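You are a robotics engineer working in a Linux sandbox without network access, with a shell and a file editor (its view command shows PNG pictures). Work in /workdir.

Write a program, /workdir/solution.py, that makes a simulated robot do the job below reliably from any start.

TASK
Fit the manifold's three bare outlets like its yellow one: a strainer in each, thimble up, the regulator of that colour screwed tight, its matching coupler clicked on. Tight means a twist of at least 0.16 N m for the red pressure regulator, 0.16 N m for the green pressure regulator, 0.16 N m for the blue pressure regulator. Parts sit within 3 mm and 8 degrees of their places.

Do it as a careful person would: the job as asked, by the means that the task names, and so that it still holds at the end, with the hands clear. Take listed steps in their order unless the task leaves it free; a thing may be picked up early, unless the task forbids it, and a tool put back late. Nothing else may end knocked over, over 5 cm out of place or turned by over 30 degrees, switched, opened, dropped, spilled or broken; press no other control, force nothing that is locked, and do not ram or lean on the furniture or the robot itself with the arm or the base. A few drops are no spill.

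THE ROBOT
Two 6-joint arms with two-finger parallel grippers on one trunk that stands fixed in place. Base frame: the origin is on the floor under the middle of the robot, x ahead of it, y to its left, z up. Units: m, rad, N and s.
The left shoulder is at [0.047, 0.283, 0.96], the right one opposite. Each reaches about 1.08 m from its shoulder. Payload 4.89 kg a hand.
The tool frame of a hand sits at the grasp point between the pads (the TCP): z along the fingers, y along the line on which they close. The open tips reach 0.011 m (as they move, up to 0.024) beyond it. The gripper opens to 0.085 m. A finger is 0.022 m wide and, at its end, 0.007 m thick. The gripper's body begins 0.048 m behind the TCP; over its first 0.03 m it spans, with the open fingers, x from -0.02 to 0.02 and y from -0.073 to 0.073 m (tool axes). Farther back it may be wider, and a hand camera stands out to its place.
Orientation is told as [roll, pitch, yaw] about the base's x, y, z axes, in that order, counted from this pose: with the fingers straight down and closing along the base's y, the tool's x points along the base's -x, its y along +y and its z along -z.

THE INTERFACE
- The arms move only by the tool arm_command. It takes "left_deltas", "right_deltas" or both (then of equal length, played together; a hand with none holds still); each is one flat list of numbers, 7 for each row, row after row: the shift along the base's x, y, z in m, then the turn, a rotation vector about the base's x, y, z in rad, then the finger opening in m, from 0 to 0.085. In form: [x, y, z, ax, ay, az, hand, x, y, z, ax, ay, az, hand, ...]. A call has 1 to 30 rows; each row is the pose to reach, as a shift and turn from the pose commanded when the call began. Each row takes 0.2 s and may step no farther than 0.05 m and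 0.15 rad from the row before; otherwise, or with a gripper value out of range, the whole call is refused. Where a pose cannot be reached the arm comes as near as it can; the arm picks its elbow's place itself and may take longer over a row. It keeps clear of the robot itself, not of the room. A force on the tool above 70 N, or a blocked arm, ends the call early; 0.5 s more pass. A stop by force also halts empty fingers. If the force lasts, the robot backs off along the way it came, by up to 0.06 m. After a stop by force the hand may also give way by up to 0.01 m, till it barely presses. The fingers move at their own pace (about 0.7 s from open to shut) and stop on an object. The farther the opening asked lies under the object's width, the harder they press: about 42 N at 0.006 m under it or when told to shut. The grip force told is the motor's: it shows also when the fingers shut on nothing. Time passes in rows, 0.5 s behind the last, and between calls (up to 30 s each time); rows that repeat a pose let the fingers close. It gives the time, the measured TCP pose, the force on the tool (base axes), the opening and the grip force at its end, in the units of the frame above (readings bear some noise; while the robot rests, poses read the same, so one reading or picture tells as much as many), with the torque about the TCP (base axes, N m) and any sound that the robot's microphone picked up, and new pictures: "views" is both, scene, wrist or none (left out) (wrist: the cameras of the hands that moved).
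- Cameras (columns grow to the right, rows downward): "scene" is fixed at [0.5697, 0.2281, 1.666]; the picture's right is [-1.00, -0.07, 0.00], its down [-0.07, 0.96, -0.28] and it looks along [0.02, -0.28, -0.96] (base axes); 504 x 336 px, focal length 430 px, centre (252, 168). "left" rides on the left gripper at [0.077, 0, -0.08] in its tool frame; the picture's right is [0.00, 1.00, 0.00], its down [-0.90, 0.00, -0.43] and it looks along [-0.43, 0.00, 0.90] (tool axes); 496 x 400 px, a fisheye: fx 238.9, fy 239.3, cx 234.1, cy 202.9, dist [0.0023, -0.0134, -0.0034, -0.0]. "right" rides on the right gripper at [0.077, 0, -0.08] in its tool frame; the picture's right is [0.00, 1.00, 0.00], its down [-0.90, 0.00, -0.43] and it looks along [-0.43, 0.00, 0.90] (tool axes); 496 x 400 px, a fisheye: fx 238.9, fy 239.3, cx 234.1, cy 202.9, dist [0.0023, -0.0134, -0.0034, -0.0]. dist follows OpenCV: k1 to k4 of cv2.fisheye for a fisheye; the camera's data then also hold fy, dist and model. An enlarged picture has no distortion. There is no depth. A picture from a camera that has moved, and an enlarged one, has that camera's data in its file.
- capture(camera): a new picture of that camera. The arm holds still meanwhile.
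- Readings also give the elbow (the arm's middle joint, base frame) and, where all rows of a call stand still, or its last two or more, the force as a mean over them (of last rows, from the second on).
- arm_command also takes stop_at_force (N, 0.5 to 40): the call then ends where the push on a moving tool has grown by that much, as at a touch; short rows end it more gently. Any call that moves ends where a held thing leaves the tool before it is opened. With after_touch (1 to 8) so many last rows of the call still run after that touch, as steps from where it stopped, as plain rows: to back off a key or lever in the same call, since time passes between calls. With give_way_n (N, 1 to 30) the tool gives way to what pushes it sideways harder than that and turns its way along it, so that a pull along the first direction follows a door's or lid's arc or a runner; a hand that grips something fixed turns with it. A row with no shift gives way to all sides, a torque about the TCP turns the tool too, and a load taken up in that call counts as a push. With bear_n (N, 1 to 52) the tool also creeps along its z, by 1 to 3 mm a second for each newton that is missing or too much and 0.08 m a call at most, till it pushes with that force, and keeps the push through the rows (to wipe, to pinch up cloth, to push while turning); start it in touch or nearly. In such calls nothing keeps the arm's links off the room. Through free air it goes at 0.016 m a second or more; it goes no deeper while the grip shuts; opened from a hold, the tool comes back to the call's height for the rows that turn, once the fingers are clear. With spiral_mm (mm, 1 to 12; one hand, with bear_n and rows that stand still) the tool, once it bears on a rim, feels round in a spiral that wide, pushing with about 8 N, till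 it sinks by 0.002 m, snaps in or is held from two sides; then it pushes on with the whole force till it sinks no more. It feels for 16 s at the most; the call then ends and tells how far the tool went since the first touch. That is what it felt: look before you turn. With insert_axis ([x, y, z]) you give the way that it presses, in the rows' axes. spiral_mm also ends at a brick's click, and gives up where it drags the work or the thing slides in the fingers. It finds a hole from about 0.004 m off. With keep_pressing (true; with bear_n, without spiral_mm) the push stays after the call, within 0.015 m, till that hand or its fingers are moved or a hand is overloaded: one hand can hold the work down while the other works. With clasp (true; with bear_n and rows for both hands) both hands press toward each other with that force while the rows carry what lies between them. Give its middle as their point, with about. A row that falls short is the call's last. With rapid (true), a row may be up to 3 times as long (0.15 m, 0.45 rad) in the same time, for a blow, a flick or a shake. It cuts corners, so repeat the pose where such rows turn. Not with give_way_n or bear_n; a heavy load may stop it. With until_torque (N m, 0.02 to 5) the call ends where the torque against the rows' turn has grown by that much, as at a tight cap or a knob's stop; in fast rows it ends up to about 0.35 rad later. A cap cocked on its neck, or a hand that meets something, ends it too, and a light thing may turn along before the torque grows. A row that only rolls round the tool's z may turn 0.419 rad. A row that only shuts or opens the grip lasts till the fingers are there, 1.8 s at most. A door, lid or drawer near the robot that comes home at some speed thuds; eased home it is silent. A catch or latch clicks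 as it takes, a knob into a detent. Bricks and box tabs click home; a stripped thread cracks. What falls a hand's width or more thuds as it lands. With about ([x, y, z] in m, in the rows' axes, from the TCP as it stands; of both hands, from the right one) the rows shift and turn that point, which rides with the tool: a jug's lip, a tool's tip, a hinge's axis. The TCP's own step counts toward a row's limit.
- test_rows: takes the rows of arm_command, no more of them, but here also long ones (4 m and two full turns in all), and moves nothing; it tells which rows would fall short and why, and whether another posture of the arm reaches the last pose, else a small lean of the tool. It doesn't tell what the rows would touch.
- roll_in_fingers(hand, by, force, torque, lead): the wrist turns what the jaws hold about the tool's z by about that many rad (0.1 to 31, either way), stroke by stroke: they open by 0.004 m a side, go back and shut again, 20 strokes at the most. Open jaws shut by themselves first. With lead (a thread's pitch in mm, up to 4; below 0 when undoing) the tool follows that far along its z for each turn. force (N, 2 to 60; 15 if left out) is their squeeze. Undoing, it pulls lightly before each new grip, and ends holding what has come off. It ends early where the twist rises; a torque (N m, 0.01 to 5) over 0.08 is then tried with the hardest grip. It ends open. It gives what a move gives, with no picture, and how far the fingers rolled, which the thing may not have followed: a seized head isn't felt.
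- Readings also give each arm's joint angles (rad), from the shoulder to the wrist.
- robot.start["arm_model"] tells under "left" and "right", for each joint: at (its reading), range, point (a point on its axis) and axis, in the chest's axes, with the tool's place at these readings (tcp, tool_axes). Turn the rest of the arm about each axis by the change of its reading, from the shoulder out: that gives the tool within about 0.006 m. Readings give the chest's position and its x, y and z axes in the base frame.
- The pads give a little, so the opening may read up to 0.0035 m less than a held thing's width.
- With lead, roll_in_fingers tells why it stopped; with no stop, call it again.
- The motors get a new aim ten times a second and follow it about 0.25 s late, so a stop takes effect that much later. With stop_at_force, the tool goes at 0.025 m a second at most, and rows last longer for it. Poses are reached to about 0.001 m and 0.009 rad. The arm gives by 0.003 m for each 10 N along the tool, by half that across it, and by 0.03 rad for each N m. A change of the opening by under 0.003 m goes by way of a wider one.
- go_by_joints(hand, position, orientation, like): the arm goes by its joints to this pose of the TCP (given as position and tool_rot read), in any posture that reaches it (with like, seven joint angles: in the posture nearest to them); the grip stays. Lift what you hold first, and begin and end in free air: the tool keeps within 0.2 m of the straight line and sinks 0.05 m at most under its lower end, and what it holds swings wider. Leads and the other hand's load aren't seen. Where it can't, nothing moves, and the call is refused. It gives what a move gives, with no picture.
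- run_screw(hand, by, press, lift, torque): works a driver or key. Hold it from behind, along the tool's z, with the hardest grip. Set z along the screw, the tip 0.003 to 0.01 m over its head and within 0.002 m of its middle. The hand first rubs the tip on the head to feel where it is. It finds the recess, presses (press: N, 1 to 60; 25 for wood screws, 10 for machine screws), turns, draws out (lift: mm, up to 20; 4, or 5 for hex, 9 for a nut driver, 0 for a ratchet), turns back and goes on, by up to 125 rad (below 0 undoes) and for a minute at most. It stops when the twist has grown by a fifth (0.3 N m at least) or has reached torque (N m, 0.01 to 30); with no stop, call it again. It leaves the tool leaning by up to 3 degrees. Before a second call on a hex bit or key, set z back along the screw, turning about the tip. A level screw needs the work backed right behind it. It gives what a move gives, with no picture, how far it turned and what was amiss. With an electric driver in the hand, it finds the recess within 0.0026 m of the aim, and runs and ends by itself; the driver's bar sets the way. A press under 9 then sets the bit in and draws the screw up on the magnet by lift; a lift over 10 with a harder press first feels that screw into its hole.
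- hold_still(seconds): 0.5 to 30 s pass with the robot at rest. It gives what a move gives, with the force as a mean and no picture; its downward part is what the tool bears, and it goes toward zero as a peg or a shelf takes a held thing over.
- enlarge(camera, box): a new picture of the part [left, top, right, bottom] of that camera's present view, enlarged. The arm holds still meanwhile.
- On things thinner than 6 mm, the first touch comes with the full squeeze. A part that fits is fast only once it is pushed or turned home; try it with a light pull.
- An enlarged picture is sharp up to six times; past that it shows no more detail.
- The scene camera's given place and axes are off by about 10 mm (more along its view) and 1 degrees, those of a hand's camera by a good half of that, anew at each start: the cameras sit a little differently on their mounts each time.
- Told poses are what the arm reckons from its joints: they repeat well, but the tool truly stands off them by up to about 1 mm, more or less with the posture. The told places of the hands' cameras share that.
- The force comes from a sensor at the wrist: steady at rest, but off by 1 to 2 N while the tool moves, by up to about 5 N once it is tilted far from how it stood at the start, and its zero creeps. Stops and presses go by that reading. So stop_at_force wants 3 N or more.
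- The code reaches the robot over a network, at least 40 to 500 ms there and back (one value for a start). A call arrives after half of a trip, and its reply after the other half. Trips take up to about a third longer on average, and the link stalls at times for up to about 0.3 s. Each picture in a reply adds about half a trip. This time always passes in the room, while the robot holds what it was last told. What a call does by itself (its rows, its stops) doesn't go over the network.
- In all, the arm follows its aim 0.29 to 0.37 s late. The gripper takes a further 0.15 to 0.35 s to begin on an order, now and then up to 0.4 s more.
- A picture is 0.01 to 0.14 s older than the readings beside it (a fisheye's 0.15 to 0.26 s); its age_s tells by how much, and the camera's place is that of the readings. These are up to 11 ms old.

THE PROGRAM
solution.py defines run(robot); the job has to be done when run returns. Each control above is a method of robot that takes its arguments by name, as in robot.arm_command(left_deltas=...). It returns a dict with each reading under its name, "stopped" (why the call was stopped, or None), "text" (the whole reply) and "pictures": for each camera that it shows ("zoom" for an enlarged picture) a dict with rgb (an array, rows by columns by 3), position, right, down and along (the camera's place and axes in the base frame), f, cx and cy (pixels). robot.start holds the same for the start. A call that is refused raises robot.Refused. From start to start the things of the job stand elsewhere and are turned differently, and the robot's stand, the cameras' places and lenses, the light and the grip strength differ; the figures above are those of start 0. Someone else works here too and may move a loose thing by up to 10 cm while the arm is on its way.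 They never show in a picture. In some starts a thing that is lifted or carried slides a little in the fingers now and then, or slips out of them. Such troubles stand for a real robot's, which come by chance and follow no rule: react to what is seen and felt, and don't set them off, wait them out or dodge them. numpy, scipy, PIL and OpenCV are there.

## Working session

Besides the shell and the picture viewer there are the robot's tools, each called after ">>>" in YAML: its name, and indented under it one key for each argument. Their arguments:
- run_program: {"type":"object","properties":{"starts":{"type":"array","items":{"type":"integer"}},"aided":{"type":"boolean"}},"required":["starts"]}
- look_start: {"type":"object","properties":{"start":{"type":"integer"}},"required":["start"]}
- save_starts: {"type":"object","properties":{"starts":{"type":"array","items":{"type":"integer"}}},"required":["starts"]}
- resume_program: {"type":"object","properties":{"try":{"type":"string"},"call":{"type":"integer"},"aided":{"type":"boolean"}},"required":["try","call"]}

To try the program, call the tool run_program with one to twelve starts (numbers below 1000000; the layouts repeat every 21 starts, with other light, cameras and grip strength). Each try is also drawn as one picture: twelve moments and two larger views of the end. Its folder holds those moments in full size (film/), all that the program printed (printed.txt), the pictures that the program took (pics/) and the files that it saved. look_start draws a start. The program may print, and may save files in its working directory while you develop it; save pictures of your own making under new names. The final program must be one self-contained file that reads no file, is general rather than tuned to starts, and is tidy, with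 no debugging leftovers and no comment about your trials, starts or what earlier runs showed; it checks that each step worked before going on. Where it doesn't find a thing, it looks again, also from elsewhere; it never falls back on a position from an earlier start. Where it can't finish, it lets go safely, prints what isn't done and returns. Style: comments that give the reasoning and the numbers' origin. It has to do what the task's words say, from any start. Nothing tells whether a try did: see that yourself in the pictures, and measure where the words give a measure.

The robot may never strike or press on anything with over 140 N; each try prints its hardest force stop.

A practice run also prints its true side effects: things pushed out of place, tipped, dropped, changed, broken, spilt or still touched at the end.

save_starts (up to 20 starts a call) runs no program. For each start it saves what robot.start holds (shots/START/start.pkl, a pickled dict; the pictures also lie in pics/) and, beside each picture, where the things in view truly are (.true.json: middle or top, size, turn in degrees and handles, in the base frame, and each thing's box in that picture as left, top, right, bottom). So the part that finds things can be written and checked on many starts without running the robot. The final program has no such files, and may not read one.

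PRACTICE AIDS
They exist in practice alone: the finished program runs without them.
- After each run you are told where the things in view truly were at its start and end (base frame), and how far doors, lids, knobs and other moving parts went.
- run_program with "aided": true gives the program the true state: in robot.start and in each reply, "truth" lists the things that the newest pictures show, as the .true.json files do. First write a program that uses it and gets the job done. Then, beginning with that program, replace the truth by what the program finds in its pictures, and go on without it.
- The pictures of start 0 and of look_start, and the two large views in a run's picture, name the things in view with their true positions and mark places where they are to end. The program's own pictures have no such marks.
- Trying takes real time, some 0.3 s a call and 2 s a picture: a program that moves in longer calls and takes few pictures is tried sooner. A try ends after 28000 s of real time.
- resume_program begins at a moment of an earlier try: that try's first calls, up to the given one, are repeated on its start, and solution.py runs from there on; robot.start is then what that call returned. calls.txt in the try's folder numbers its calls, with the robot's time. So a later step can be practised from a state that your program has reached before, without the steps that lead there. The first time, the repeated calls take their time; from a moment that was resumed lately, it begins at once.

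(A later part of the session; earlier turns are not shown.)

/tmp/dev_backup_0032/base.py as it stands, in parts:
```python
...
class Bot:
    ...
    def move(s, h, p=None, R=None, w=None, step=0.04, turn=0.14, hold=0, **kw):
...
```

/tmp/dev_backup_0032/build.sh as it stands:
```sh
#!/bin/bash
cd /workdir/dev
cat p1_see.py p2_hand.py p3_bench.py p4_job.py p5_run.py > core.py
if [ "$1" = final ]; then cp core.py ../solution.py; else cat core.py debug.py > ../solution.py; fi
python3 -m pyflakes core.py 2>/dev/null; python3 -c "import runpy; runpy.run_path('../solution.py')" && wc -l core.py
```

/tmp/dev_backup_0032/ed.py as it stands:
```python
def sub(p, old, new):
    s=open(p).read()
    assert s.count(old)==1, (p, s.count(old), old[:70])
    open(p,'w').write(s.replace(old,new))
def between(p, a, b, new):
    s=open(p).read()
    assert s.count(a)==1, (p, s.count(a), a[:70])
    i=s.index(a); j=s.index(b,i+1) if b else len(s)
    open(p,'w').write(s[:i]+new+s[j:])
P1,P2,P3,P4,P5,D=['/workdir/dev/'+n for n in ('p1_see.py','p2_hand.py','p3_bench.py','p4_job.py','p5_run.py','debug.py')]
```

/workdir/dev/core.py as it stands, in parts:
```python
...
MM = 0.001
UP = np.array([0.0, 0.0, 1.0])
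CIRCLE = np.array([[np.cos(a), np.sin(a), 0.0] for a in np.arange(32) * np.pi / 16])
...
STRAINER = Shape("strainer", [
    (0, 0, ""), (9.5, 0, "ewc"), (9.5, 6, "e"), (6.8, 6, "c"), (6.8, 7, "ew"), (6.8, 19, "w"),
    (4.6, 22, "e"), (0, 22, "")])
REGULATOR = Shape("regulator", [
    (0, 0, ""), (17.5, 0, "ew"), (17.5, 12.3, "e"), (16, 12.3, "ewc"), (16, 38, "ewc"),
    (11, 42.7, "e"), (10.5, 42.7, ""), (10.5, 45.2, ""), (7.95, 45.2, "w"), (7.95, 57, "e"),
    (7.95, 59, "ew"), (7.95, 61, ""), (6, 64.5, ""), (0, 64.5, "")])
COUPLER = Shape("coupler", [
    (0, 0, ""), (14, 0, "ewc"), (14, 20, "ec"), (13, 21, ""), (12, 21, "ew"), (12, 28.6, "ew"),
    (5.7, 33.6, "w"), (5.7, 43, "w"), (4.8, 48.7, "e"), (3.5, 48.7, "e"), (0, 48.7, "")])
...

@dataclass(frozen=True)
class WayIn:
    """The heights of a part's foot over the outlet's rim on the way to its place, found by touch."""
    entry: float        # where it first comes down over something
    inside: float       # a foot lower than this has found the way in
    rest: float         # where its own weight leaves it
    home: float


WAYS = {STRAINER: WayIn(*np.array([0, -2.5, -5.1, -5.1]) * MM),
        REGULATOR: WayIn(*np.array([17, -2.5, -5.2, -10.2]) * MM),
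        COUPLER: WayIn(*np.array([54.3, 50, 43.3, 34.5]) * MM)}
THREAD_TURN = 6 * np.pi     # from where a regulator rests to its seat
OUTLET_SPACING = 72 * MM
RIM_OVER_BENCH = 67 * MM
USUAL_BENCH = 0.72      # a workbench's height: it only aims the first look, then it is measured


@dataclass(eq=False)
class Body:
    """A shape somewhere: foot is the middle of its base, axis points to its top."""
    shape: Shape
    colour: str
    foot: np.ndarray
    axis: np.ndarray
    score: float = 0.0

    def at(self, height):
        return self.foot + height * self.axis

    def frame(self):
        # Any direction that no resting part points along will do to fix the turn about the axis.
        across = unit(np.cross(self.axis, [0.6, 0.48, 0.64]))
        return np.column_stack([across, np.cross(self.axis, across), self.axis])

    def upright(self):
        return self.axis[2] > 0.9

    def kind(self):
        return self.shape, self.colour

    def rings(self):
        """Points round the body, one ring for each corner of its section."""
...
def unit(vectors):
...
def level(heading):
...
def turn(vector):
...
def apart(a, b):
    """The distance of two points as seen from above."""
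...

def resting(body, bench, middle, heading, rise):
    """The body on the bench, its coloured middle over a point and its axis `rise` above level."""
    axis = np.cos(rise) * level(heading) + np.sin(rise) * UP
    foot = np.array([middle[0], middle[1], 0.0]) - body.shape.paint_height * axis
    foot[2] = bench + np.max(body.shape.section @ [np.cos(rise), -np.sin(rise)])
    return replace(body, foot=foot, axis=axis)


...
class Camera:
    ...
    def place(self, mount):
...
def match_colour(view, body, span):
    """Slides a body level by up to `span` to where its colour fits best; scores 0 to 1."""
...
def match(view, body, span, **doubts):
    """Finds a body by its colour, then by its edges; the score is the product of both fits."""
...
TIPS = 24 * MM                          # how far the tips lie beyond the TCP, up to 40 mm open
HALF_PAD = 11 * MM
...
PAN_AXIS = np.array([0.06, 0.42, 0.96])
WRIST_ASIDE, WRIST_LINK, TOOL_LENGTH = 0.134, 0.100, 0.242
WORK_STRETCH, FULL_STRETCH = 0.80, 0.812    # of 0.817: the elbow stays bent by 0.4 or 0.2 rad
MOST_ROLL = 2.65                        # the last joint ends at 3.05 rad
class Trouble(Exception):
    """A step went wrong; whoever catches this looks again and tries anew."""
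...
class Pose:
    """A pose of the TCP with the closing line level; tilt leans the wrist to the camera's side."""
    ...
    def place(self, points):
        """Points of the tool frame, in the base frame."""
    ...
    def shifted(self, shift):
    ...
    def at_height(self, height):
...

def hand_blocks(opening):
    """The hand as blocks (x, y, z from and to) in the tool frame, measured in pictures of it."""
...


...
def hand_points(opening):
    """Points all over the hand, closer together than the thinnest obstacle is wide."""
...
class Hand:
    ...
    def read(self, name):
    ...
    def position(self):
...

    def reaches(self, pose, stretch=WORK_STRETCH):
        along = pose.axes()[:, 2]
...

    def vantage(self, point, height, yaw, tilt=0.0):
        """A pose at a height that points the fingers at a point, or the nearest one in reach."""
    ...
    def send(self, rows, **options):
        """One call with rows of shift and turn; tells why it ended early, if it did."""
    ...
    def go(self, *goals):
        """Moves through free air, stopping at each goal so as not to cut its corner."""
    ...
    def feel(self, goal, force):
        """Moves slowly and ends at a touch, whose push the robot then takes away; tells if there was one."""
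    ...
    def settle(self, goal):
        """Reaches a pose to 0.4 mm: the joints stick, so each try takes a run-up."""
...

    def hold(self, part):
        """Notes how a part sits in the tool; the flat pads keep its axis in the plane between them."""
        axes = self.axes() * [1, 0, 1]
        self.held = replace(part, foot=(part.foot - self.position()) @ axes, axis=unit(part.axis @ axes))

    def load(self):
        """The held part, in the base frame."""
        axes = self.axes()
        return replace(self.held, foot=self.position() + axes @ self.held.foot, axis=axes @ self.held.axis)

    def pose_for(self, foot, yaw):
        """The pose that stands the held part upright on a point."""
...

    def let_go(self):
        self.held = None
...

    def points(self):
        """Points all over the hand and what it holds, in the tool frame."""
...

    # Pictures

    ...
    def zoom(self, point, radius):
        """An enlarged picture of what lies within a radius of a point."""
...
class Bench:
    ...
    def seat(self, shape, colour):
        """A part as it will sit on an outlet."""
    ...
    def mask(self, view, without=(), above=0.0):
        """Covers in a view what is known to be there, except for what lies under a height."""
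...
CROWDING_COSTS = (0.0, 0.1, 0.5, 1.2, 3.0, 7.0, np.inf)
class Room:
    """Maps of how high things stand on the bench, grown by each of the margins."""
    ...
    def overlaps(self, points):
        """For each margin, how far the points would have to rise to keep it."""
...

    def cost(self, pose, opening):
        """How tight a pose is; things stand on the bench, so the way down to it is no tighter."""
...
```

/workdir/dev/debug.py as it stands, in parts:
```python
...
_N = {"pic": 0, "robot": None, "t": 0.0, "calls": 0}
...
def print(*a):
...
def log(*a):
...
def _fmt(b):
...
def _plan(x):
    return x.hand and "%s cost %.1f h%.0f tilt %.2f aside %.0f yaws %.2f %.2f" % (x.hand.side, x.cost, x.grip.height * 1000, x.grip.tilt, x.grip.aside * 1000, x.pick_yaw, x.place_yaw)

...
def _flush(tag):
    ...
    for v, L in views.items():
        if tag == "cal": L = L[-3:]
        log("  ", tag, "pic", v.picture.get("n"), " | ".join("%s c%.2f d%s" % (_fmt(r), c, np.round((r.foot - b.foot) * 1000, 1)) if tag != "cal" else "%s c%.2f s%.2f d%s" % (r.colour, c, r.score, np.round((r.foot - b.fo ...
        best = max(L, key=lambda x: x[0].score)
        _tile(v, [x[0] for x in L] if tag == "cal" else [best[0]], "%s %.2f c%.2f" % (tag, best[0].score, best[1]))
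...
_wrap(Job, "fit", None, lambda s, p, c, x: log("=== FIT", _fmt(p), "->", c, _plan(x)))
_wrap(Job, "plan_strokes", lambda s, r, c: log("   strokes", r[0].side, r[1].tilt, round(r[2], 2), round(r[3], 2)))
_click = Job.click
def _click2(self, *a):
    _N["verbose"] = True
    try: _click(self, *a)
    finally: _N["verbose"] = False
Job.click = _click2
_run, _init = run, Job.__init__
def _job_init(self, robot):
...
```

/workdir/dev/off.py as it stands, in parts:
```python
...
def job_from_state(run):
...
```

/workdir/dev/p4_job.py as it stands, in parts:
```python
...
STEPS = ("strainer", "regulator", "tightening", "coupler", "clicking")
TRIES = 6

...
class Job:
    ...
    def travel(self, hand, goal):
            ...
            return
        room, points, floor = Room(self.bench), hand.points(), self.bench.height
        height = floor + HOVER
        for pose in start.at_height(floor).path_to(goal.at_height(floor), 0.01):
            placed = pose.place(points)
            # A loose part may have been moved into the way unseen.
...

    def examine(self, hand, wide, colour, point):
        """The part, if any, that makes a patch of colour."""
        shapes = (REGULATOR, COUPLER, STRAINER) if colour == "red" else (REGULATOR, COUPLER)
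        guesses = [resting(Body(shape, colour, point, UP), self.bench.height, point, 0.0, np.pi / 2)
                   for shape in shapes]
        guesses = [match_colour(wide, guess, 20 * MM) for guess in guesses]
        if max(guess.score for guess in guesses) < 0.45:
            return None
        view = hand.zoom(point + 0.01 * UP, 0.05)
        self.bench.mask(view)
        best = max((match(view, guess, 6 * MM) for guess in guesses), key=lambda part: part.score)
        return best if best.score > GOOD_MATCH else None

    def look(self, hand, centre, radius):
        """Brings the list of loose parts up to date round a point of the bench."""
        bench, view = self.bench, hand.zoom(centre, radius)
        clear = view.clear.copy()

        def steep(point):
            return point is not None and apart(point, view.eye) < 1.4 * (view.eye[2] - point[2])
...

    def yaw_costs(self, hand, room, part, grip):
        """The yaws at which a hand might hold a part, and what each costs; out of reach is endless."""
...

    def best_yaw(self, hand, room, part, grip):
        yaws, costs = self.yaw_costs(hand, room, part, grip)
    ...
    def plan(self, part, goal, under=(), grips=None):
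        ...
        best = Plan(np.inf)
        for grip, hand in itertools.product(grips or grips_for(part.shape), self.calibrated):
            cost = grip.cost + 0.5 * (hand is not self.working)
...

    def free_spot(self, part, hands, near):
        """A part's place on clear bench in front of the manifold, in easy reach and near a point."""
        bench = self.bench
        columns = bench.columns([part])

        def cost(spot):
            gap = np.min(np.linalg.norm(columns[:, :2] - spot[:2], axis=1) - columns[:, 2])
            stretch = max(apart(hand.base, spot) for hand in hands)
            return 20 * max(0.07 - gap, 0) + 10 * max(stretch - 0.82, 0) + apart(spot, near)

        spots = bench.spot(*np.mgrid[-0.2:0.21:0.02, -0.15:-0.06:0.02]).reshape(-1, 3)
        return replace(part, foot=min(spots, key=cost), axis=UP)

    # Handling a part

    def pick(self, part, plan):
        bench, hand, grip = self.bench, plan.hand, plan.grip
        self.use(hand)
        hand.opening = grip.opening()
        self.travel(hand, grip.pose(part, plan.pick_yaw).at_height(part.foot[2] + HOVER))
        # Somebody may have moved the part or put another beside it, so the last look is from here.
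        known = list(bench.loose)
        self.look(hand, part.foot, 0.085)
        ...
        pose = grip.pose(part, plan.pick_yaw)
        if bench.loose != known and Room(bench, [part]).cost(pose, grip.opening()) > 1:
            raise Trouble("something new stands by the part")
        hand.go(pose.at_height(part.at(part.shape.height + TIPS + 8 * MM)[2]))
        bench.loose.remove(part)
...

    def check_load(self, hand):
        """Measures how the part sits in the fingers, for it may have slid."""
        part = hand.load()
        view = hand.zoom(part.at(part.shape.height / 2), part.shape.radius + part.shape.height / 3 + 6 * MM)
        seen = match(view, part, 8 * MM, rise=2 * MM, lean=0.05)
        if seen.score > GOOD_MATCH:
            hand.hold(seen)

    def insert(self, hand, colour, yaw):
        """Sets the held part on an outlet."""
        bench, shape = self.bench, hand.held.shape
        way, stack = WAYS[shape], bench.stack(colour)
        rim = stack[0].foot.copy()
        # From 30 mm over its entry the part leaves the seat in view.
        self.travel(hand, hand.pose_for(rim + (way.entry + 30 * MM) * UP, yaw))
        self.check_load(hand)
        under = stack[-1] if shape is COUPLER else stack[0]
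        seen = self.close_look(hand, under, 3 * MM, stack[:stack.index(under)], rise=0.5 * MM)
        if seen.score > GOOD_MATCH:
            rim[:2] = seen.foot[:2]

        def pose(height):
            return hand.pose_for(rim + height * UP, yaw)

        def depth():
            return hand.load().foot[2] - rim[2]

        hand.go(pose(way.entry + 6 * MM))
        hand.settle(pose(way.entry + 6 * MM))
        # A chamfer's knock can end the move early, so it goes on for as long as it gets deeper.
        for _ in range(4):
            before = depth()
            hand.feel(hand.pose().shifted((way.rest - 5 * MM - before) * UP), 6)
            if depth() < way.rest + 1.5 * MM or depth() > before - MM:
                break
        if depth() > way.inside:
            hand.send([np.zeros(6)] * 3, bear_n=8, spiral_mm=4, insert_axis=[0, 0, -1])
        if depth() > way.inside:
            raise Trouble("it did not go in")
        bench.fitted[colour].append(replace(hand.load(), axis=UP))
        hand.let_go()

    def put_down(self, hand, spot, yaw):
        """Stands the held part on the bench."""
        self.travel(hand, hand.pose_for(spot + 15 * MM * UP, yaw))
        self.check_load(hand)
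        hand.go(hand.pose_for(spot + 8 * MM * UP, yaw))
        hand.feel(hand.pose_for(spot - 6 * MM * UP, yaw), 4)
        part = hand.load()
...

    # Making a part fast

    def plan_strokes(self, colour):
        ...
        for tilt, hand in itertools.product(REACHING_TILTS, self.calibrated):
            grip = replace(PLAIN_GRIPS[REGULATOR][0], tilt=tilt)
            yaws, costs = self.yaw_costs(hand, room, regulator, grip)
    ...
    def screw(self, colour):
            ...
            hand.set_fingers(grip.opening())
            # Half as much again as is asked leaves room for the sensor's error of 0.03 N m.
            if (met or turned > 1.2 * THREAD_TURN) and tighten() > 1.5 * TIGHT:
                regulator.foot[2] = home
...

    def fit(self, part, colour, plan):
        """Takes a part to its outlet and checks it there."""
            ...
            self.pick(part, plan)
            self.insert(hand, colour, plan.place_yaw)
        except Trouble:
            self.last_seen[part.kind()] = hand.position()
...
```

```bash
cd /workdir/dev; python3 - <<'E'
from ed import *
# ---- shapes
sub(P1,'''THREAD_TURN =''','''# A part that has fallen over rests on two of its rims, so its axis slopes by one of these angles.
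LYING_SLOPES = {STRAINER: [-0.205], REGULATOR: [-0.058], COUPLER: [0.0, -0.23]}
THREAD_TURN =''')
sub(P1,'''    def upright(self):
        return self.axis[2] > 0.9
''','''    def upright(self):
        return self.axis[2] > 0.9

    def rights_itself(self):
        """Whether it would rock on to its foot if let go; its weight acts at about 0.4 of its height."""
        return np.arccos(min(self.axis[2], 1)) < 0.8 * np.arctan(self.shape.radius / (0.4 * self.shape.height))
''')
sub(P1,'''def resting(body, bench, middle, heading, rise):
    """The body on the bench, its coloured middle over a point and its axis `rise` above level."""
    axis = np.cos(rise) * level(heading) + np.sin(rise) * UP
    foot = np.array([middle[0], middle[1], 0.0]) - body.shape.paint_height * axis
    foot[2] = bench + np.max(body.shape.section @ [np.cos(rise), -np.sin(rise)])
    return replace(body, foot=foot, axis=axis)
''','''def resting(shape, colour, bench, middle, heading=0.0, slope=np.pi / 2):
    """A body on the bench, its coloured middle over a point and its axis at a slope above level."""
    axis = np.cos(slope) * level(heading) + np.sin(slope) * UP
    foot = np.array([middle[0], middle[1], 0.0]) - shape.paint_height * axis
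    foot[2] = bench + np.max(shape.section @ [np.cos(slope), -np.sin(slope)])
    return Body(shape, colour, foot, axis)
''')
# ---- grips
between(P2,'@dataclass(frozen=True)\nclass Grip:','def hand_blocks','''@dataclass(frozen=True)
class Grip:
    """How the pads hold an upright part."""
    width: float        # of the wall between them
    height: float       # of their lowest corner over the part's foot
    cost: float = 0.0   # how much less it is liked than the plain grip
    tilt: float = 0.0
    aside: float = 0.0  # from the part's axis, to the camera's side

    def opening(self):
        return self.width + 10 * MM

    def yaws(self, part, facing):
        # Beside the pipe there may be room only for a hand that is square to it.
        return facing + np.arange(-32, 33) * np.pi / 24

    def tips(self, part):
        # A tilt dips one corner of the pads, so they stay higher.
        return part.at(self.height + HALF_PAD * abs(np.sin(self.tilt)))

    def pose(self, part, yaw):
        pose = Pose(self.tips(part) - self.aside * level(yaw), yaw, self.tilt)
        return pose.shifted(-TIPS * pose.axes()[:, 2])


@dataclass(frozen=True)
class LyingGrip(Grip):
    """How the pads hold a lying part; height tells where along it their middle is."""
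    turned: float = 0.0     # from the yaw that has the camera on the side of the part's top

    def yaws(self, part, facing):
        return np.arctan2(-part.axis[1], -part.axis[0]) + self.turned + 2 * np.pi * np.arange(-1, 2)

    def tips(self, part):
        # The tips go 4 mm past the axis, as far as that leaves 1 mm to the bench.
        lowest = part.rings()[..., 2].min() + MM + HALF_PAD * abs(np.sin(self.tilt))
        return np.maximum(part.at(self.height) - 4 * MM * UP, [-np.inf, -np.inf, lowest])


# A part is held by its body or, where that is hemmed in, 30 mm higher by its neck.
UPRIGHT_GRIPS = {STRAINER: [Grip(13.6 * MM, 9 * MM)],
                 REGULATOR: [Grip(32 * MM, 18 * MM), Grip(15.9 * MM, 48 * MM, cost=2.0)],
                 COUPLER: [Grip(28 * MM, 5 * MM), Grip(11.4 * MM, 35 * MM, cost=2.0)]}
# Taken at these slants, a lying part is near enough upright when the wrist leans over the other way.
LYING_GRIPS = {STRAINER: LyingGrip(13.6 * MM, 20.5 * MM, tilt=0.1),
               REGULATOR: LyingGrip(32 * MM, 26 * MM, tilt=0.35),
               COUPLER: LyingGrip(28 * MM, 14 * MM, tilt=0.45)}
REACHING_TILTS = (0.0, 0.1, 0.2, 0.3, 0.4)      # each step adds 20 mm to the arm's reach
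TILT_RANGE = (-1.1, 0.6)    # beyond these the gripper's plug or the camera would touch the bench


def grips_for(part):
    """All grips for a part, the best first; each keeps 4 mm or more of its wall between the pads."""
    stances = [(tilt, 0.0) for tilt in (*REACHING_TILTS, -0.1, -0.2, -0.3)]
    stances += itertools.product((0.0, 0.1, 0.2, -0.1, -0.2), (6 * MM, -6 * MM))
    if part.upright():
        plain, grips = UPRIGHT_GRIPS[part.shape], []
    else:
        # Where there is no room for the slant, the part is first moved as it lies, if need be by its ends.
        slanted, length = LYING_GRIPS[part.shape], part.shape.height
        plain = [replace(slanted, cost=4.0, turned=turned) for turned in (0.0, np.pi)]
        plain += [LyingGrip(length, length / 2, cost=6.0, turned=turned) for turned in (np.pi / 2, -np.pi / 2)]
        grips = [slanted]
    grips += [replace(grip, tilt=tilt, aside=aside, cost=grip.cost + 5 * abs(tilt) + 1.5 * (aside != 0))
              for grip in plain for tilt, aside in stances]
    return sorted(grips, key=lambda grip: grip.cost)


''')
between(P2,'    def reaches(self, pose','    def vantage','''    def wrist_joints(self, pose):
        """Where the wrist's three joints are in a pose, from the hand to the forearm."""
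        along = pose.axes()[:, 2]
        last = pose.position - TOOL_LENGTH * along
        aside = level(self.heading(last) + np.pi / 2)
        middle = last - WRIST_LINK * unit(np.cross(along, aside))
        return np.array([last, middle, middle + self.sign * WRIST_ASIDE * aside])

    def reaches(self, pose, stretch=WORK_STRETCH):
        last, _, first = self.wrist_joints(pose)
        heading = self.heading(last)
        # Leaning far along the arm would fold the wrist against the forearm or down to the bench.
        return (np.linalg.norm(first - self.base) < stretch and abs(pose.yaw - heading) < MOST_ROLL
                and abs(pose.axes()[:, 2] @ level(heading)) < 0.6)

    def outline(self, pose, opening):
        """Points all over the hand in a pose, on what it holds, and under the wrist's joints."""
        load = [] if self.held is None else self.held.rings()
        undersides = self.wrist_joints(pose)[:, None] + JOINT_RADIUS * (CIRCLE - UP)
        return np.vstack([pose.place(np.vstack([hand_points(opening), *load])), *undersides])

''')
sub(P2,'WRIST_ASIDE, WRIST_LINK, TOOL_LENGTH = 0.134, 0.100, 0.242','WRIST_ASIDE, WRIST_LINK, TOOL_LENGTH, JOINT_RADIUS = 0.134, 0.100, 0.242, 0.06')
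between(P2,'    def hold(self, part):','    def load(self):','''    def hold(self, part):
        """Notes how a part sits in the tool; the flat pads centre it and square it up."""
        axes, half = self.axes(), part.shape.height / 2
        axis = part.axis @ axes
        axis = unit(axis * ([1, 0, 1] if abs(axis[1]) < 0.7 else [0, 1, 0]))
        middle = (part.at(half) - self.position()) @ axes * [1, 0, 1]
        self.held = replace(part, foot=middle - half * axis, axis=axis)

''')
between(P2,'    def pose_for(self','    def let_go','''    def upright_tilt(self):
        """The tilt that brings the held part as near upright as it can get."""
        return np.clip(np.arctan2(-self.held.axis[0], -self.held.axis[2]), *TILT_RANGE)

    def pose_for(self, point, yaw, tilt):
        """The pose that sets the held part down with its foot over a point."""
        pose = Pose(point, yaw, tilt)
        lowest = pose.place(self.held.rings())[..., 2].min()
        return pose.shifted(point - [*pose.place(self.held.foot)[:2], lowest])

''')
between(P2,'    def points(self):','    # Pictures','')
between(P3,'    def cost(self, pose, opening):',None,'''    def cost(self, points):
        """How tight a place is for points; things stand on the bench, so the way down to it is no tighter."""
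        return CROWDING_COSTS[np.count_nonzero(self.overlaps(points) > 0)]
''')
# ---- job
s=open(P4).read().replace('PLAIN_GRIPS','UPRIGHT_GRIPS').replace('grips_for(part.shape)','grips_for(part)'); open(P4,'w').write(s)
sub(P4,'''        room, points, floor = Room(self.bench), hand.points(), self.bench.height
''','''        room, floor = Room(self.bench), self.bench.height
''')
sub(P4,'placed = pose.place(points)','placed = hand.outline(pose, hand.opening if hand.held is None else hand.grip.width)')
between(P4,'    def examine(self','    def look(self','''    def examine(self, hand, wide, colour, point):
        """The part, if any, that makes a patch of colour; one that was dropped may lie pointing anywhere."""
        shapes = (REGULATOR, COUPLER, STRAINER) if colour == "red" else (REGULATOR, COUPLER)
        standing = [resting(shape, colour, self.bench.height, point) for shape in shapes]
        lying = [resting(shape, colour, self.bench.height, point, heading, slope) for shape in shapes
                 for slope in LYING_SLOPES[shape] for heading in np.arange(24) * np.pi / 12]
        view = None
        for guesses, lean in ((standing, 1e-4), (lying, 0.1)):
            guesses = sorted((match_colour(wide, guess, 20 * MM) for guess in guesses), key=lambda guess: -guess.score)
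            if guesses[0].score > 0.45:
                if view is None:
                    view = hand.zoom(point + 0.01 * UP, 0.055)
                    self.bench.mask(view)
                best = max((match(view, guess, 6 * MM, lean=lean) for guess in guesses[:16]), key=lambda part: part.score)
                if best.score > GOOD_MATCH:
                    return best
        return None

''')
between(P4,'    def yaw_costs(self','    def best_yaw','''    def pose_cost(self, hand, room, pose, opening):
        """How tight a pose is; it is out of the question if the arm can't get there and up again."""
        if hand.reaches(pose) and hand.reaches(pose.at_height(self.bench.height + CLEAR_HEIGHT), FULL_STRETCH):
            return room.cost(hand.outline(pose, opening))
        return np.inf

    def yaw_costs(self, hand, room, part, grip):
        """The yaws at which a hand might hold a part, and what each costs."""
        yaws = grip.yaws(part, self.bench.facing)
        return yaws, np.array([self.pose_cost(hand, room, grip.pose(part, yaw), grip.opening()) for yaw in yaws])

''')
between(P4,'    def free_spot(self','    # Handling a part','''    def free_spot(self, hand, tilt):
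        """The best spot and yaw to set the held part down with a tilt, in front of the manifold; or None."""
        bench, room = self.bench, Room(self.bench)
        columns = bench.columns()

        def spot_cost(spot):
            # The next grip wants 70 mm of room, and may be the other hand's.
            gap = np.min(np.linalg.norm(columns[:, :2] - spot[:2], axis=1) - columns[:, 2])
            stretch = max(apart(other.base, spot) for other in self.calibrated)
            return 40 * max(0.07 - gap, 0) + 10 * max(stretch - 0.82, 0) + apart(spot, hand.position())

        spots = bench.spot(*np.mgrid[-0.2:0.21:0.02, -0.15:-0.06:0.02]).reshape(-1, 3)
        least, best = np.inf, None
        for spot in sorted(spots, key=spot_cost):
            base = spot_cost(spot)
            for yaw in bench.facing + np.arange(-12, 13) * np.pi / 12:
                pose = hand.pose_for(spot + MM * UP, yaw, tilt)
                # A part that stays lying should point at the robot, for the slanted grip.
                cost = base + 0.2 * abs(yaw - bench.facing) + 2 * (1 + pose.axes() @ hand.held.axis @ bench.behind)
                if cost < least:
                    cost += self.pose_cost(hand, room, pose, hand.grip.opening())
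                if cost < least:
                    least, best = cost, (spot, yaw)
        return best

''')
sub(P4,'Room(bench, [part]).cost(pose, grip.opening()) > 1','self.pose_cost(hand, Room(bench, [part]), pose, grip.opening()) > 1')
sub(P4,'hand.go(pose.at_height(part.at(part.shape.height + TIPS + 8 * MM)[2]))','hand.go(pose.at_height(part.rings()[..., 2].max() + TIPS + 10 * MM))')
between(P4,'    def check_load(self','    def insert(self','''    def check_load(self, hand):
        """Measures how the part sits in the fingers, for it may have slid along or swung between the pads."""
        part, half = hand.load(), hand.held.shape.height / 2
        view = hand.zoom(part.at(half), part.shape.radius + 0.7 * half + 8 * MM)
        best = replace(part, score=GOOD_MATCH)
        for swing in (0.0, 0.15, -0.15, 0.3, -0.3):
            axis = turn(swing * hand.axes()[:, 1]) @ part.axis
            for slide in np.array([0, -3, -6, -9, 3]) * MM:
                guess = replace(part, foot=part.at(half + slide) - half * axis, axis=axis)
                best = max(best, match(view, guess, 8 * MM, rise=1.5 * MM, lean=0.05), key=lambda seen: seen.score)
            if best.score > 0.55:
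                break
        hand.hold(best)

''')
between(P4,'    def insert(self','    # Making a part fast','''    def insert(self, hand, colour, yaw):
        """Sets the held part on an outlet; tells whether it went in."""
        bench, shape = self.bench, hand.held.shape
        way, stack = WAYS[shape], bench.stack(colour)
        rim = stack[0].foot.copy()

        def pose(height):
            return hand.pose_for(rim + height * UP, yaw, hand.upright_tilt())

        def depth():
            return hand.load().foot[2] - rim[2]

        # From 30 mm over its entry the part leaves the seat in view.
        self.travel(hand, pose(way.entry + 30 * MM))
        self.check_load(hand)
        under = stack[-1] if shape is COUPLER else stack[0]
        seen = self.close_look(hand, under, 3 * MM, stack[:stack.index(under)], rise=0.5 * MM)
        if seen.score > GOOD_MATCH:
            rim[:2] = seen.foot[:2]
        hand.go(pose(way.entry + 6 * MM))
        hand.settle(pose(way.entry + 6 * MM))
        # A chamfer's knock can end the move early, so it goes on for as long as it gets deeper.
        for _ in range(4):
            before = depth()
            hand.feel(hand.pose().shifted((way.rest - 5 * MM - before) * UP), 6)
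            if depth() < way.rest + 1.5 * MM or depth() > before - MM:
                break
        if depth() > way.inside:
            hand.send([np.zeros(6)] * 3, bear_n=8, spiral_mm=4, insert_axis=[0, 0, -1])
        if depth() > way.inside:
            return False
        bench.fitted[colour].append(replace(hand.load(), axis=UP))
        hand.let_go()
        return True

    def put_down(self, hand):
        """Sets the held part on clear bench: on its foot if the wrist can lean that far, else as it hangs."""
        tilt = hand.upright_tilt()
        stands = replace(hand.held, axis=Pose(UP, 0.0, tilt).axes() @ hand.held.axis).rights_itself()
        for tilt in [tilt] * stands + [hand.grip.tilt]:
            if place := self.free_spot(hand, tilt):
                break
        else:
            raise Trouble("there is no room to put the part down")
        spot, yaw = place
        self.travel(hand, hand.pose_for(spot + 20 * MM * UP, yaw, tilt))
        self.check_load(hand)
        hand.feel(hand.pose_for(spot - 6 * MM * UP, yaw, tilt), 4)
        hand.let_go()
        # It rocks or rolls when it is let go.
        self.look_over(spot, [hand])

''')
between(P4,'        bench = self.bench\n        parts = sorted((part for part','    def fit(self','''        bench = self.bench
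        parts = sorted((part for part in bench.loose if part.shape is shape), key=lambda part: part.foot @ bench.along)
        if shape is STRAINER:
            # Strainers are all alike, so they go to the outlets in the order in which they stand.
            pairs = zip(parts, sorted(colours, key=lambda colour: bench.outlets[colour].foot @ bench.along))
        else:
            pairs = [(part, part.colour) for part in parts if part.colour in colours]
        moves = [(part, colour, self.plan(part, bench.seat(shape, colour), bench.stack(colour))
                  if part.upright() else Plan(np.inf)) for part, colour in pairs]
        return min(moves, key=lambda move: min(move[2].cost, 50) + 5 * failures[move[1]], default=None)

    def relay(self, part):
        """Stands a part where it is easy to get at, for no one grip takes it to its outlet."""
        plan = self.plan(part, part)
        if plan.hand is None:
            raise Trouble("there is no room to grip it")
        self.pick(part, plan)
        self.put_down(plan.hand)

''')
sub(P4,'''            self.insert(hand, colour, plan.place_yaw)
''','''            # The part may have slid after it was measured, so it gets a second chance.
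            if not any(self.insert(hand, colour, plan.place_yaw) for _ in range(2)):
                raise Trouble("it did not go in")
''')
sub(P4,'''                    part = hand.load()
                    spot = self.free_spot(part, [hand], part.foot)
                    _, yaw = self.best_yaw(hand, Room(self.bench), spot, hand.grip)
                    self.put_down(hand, spot.foot, yaw)
''','''                    self.put_down(hand)
''')
sub(P4,'TRIES = 6','TRIES = 10')
sub(P4,'''            # Half as much again as is asked leaves room for the sensor's error of 0.03 N m.
            if (met or turned > 1.2 * THREAD_TURN) and tighten() > 1.5 * TIGHT:''','''            # Two readings go into the twist, each with an error of up to 0.03 N m.
            if (met or turned > 1.2 * THREAD_TURN) and tighten() > TIGHT + 0.06:''')
E
./build.sh; grep -n "resting(" core.py; sed -n '/def fit(self/,/def finish/p' p4_job.py
```

```text
1553 core.py
181:def resting(shape, colour, bench, middle, heading=0.0, slope=np.pi / 2):
1049:        standing = [resting(shape, colour, self.bench.height, point) for shape in shapes]
1050:        lying = [resting(shape, colour, self.bench.height, point, heading, slope) for shape in shapes
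    def fit(self, part, colour, plan):
        """Takes a part to its outlet and checks it there."""
        hand = plan.hand
        try:
            self.pick(part, plan)
            # The part may have slid after it was measured, so it gets a second chance.
            if not any(self.insert(hand, colour, plan.place_yaw) for _ in range(2)):
                raise Trouble("it did not go in")
        except Trouble:
            self.last_seen[part.kind()] = hand.position()
            # A part that has left the fingers over its outlet may have come down on it.
            if hand.held is not None or apart(hand.position(), self.bench.outlets[colour].foot) > 20 * MM:
                raise
            self.recover()
        self.review(part.shape, colour)
        self.steps_done[colour] += 1

    def recover(self):
        """Gets the working hand empty and open after a step went wrong."""
        hand = self.working
        for _ in range(3):
            try:
                if hand.held is not None:
                    self.put_down(hand)
                elif hand.opening < hand.read("width") + MM:
                    hand.set_fingers(min(float(hand.read("width")) + 10 * MM, 0.085))
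                return
            except Trouble as trouble:
                print(f"Putting a part down: {trouble}.")

    def stage(self, shape):
        """Puts one kind of part on every outlet that is ready for it."""
        failures, step = dict.fromkeys(COLOURS, 0), STEPS.index(shape.name)
        while colours := [colour for colour in COLOURS if self.steps_done[colour] == step and failures[colour] < TRIES]:
            colour = min(colours, key=failures.get)
            try:
                move = self.next_move(shape, colours, failures)
                if move is None:
                    if not self.search(self.bench.seat(shape, colour).kind()):
                        failures[colour] += TRIES / 2
                    continue
                part, colour, plan = move
                if plan.hand is None:
                    failures[colour] += 1
                    self.relay(part)
                    continue
                self.fit(part, colour, plan)
                if shape is not STRAINER:
                    self.make_fast(shape, colour)
            except Trouble as trouble:
                print(f"The {shape.name} for the {colour} outlet: {trouble}.")
                failures[colour] += 1
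                self.recover()

    def make_fast(self, shape, colour):
        """Screws a regulator down or clicks a coupler on, and checks that it is home."""
        way, fasten = WAYS[shape], self.screw if shape is REGULATOR else self.click
        for _ in range(3):
            try:
                fasten(colour)
                seen = self.find_on_outlet(shape, colour, [way.home, way.rest])
                if seen is None or not self.sits_true(seen, colour, way.home):
                    raise Trouble("it is not home")
                self.bench.fitted[colour][-1] = replace(seen, axis=UP)
                self.steps_done[colour] += 1
                return
            except Trouble as trouble:
                print(f"Making the {colour} {shape.name} fast: {trouble}.")
                self.recover()

    def finish(self):
```

```bash
cd /workdir/dev; cat > exp_drop.py <<'E'


# ---- practice-only: drop parts on purpose
LIMIT = 3000
_D = {"armed": False, "rng": None, "dropped": 0, "seen": []}
_ins = Job.insert
def _ins2(self, hand, colour, yaw):
    if _D["rng"] is None: _D["rng"] = np.random.default_rng(int(abs(self.robot.start["left_position"][0]) * 1e5) + SEED)
    key = (hand.held.shape.name, colour)
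    if key not in _D["seen"]:
        _D["seen"].append(key); _D["armed"] = _D["rng"].random() < PROB
    return _ins(self, hand, colour, yaw)
Job.insert = _ins2
_send = Hand.send
def _send2(self, rows, **options):
    if _D["armed"] and self.held is not None and len(rows) > 6:
        _D["armed"] = False
        k = int(_D["rng"].integers(1, len(rows) - 4))
        rows = rows[:k + 4]
        deltas = [float(v) for n, row in enumerate(rows) for v in (*row, self.grip.width + 0.006 if n >= k else 0.0)]
        self.reply = self.robot.arm_command(**{f"{self.side}_deltas": deltas})
        print("DROP", self.held.colour, self.held.shape.name, np.round(self.position(), 3))
        return _send(self, [np.zeros(6)] * 5)
    return _send(self, rows, **options)
Hand.send = _send2
_wrap(Job, "relay", None, lambda s, p: print("relay", _fmt(p)))
SEED, PROB = 0, 0.55
E
python3 - <<'E'
from ed import *
s=open(D).read()
s=s.replace('''_click = Job.click
def _click2(self, *a):
    _N["verbose"] = True
    try: _click(self, *a)
    finally: _N["verbose"] = False
Job.click = _click2
''','')
s=s.replace('''        if tag == "cal": L = L[-3:]
''','''        if tag == "cal": L = L[-3:]
        else: L = sorted(L, key=lambda x: -x[0].score)[:3]
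''')
s=s.replace('''_wrap(Job, "plan_strokes"''','''_wrap(Job, "free_spot", lambda s, r, h, t: log("   free spot tilt %.2f" % t, r))
_wrap(Job, "plan_strokes"''')
open(D,'w').write(s)
E
cat > build.sh <<'E'
#!/bin/bash
cd /workdir/dev
cat p1_see.py p2_hand.py p3_bench.py p4_job.py p5_run.py > core.py
if [ "$1" = final ]; then cp core.py ../solution.py; else cat core.py debug.py $1 > ../solution.py; fi
python3 -m pyflakes core.py 2>/dev/null; python3 -c "import runpy; runpy.run_path('../solution.py')" && wc -l core.py
E
./build.sh exp_drop.py
python3 - <<'E'
import sys,time; sys.path.insert(0,'/workdir/dev')
from off import *
f=lambda x: x.hand and "%s cost %.1f h%.0f tilt %.2f aside %.0f yaws %.2f %.2f" % (x.hand.side, x.cost, x.grip.height * 1000, x.grip.tilt, x.grip.aside * 1000, x.pick_yaw, x.place_yaw)
j=job_from_state('021_start3'); b=j.bench
for shape in (STRAINER,REGULATOR,COUPLER):
  for head,spot in ((3.0,(0.1,-0.08)),(0.2,(-0.1,-0.08)),(1.57,(-0.1,-0.018-shape.radius))):
    p=resting(shape,'red',b.height,b.spot(*spot),head,LYING_SLOPES[shape][0]); b.loose=[q for q in b.loose if q.upright() and apart(q.foot,p.foot)>0.05]+[p]
    t=time.time(); pl=j.plan(p,p); print(shape.name,head,f(pl),round(time.time()-t,2))
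    if pl.hand:
        h=pl.hand; pose=pl.grip.pose(p,pl.pick_yaw); b.loose.remove(p)
        h.position=lambda: pose.position; h.axes=lambda: pose.axes(); h.hold(p); h.grip=pl.grip
        tilt=h.upright_tilt(); t=time.time()
        print('    ',h.held.foot*1000,h.held.axis,round(tilt,2),replace(h.held, axis=Pose(UP, 0.0, tilt).axes() @ h.held.axis).rights_itself(), j.free_spot(h,tilt),j.free_spot(h,pl.grip.tilt),round(time.time()-t,2))
        h.held=None
E
```

```text
1553 core.py
strainer 3.0 left cost 0.6 h20 tilt 0.10 aside 0 yaws -0.14 -0.14 0.08
     [-20.786   0.     17.871] [ 0.994 -0.     0.105] -1.1 True (array([0.576, 0.078, 0.721]), np.float64(0.7839216751861137)) (array([ 0.616, -0.142,  0.721]), np.float64(-0.0014764882113345776)) 0.59
strainer 0.2 left cost 5.9 h20 tilt 0.20 aside 0 yaws 0.20 0.20 0.06
     [18.213  0.    12.823] [-0.919  0.     0.394] 0.6 False (array([0.596, 0.078, 0.721]), np.float64(-2.619470366202829)) (array([0.636, 0.078, 0.721]), np.float64(-2.8812697540019783)) 0.55
strainer 1.57 None 0.14
regulator 3.0 left cost 0.6 h26 tilt 0.35 aside 0 yaws -0.14 -0.14 0.04
     [-26.271   0.     27.727] [ 0.958 -0.    -0.288] -1.1 True (array([0.576, 0.058, 0.721]), np.float64(0.7839216751861137)) (array([ 0.616, -0.142,  0.721]), np.float64(-0.0014764882113345776)) 0.66
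regulator 0.2 left cost 5.2 h26 tilt 0.10 aside 0 yaws 0.20 0.20 0.07
     [25.277  0.    15.929] [-0.988  0.     0.157] 0.6 False (array([0.576, 0.098, 0.721]), np.float64(-2.8812697540019783)) (array([0.636, 0.078, 0.721]), np.float64(-2.8812697540019783)) 0.58
regulator 1.57 left cost 14.5 h32 tilt 0.40 aside 0 yaws -0.00 -0.00 0.16
     [ -1.558 -32.25   20.316] [0. 1. 0.] -1.1 False (array([0.636, 0.058, 0.721]), np.float64(1.569319838583562)) (array([0.656, 0.138, 0.721]), np.float64(1.569319838583562)) 0.58
coupler 3.0 left cost 0.8 h14 tilt 0.45 aside 0 yaws -0.14 -0.14 0.04
     [-14.346   0.     26.488] [ 0.9    0.    -0.435] -1.1 True (array([0.576, 0.058, 0.721]), np.float64(1.0457210629852631)) (array([ 0.616, -0.142,  0.721]), np.float64(-0.0014764882113345776)) 0.59
coupler 0.2 left cost 5.4 h14 tilt 0.10 aside 0 yaws 0.20 0.20 0.05
     [13.531  0.    18.622] [-0.995  0.     0.1  ] 0.6 False (array([0.596, 0.078, 0.721]), np.float64(-2.619470366202829)) (array([0.636, 0.078, 0.721]), np.float64(-2.8812697540019783)) 0.55
coupler 1.57 left cost 22.5 h24 tilt 0.40 aside 0 yaws -0.00 -0.00 0.15
     [ -1.558 -24.35   20.316] [ 0.  1. -0.] -0.0 False (array([0.636, 0.058, 0.721]), np.float64(1.569319838583562)) (array([0.656, 0.138, 0.721]), np.float64(1.569319838583562)) 0.6
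```

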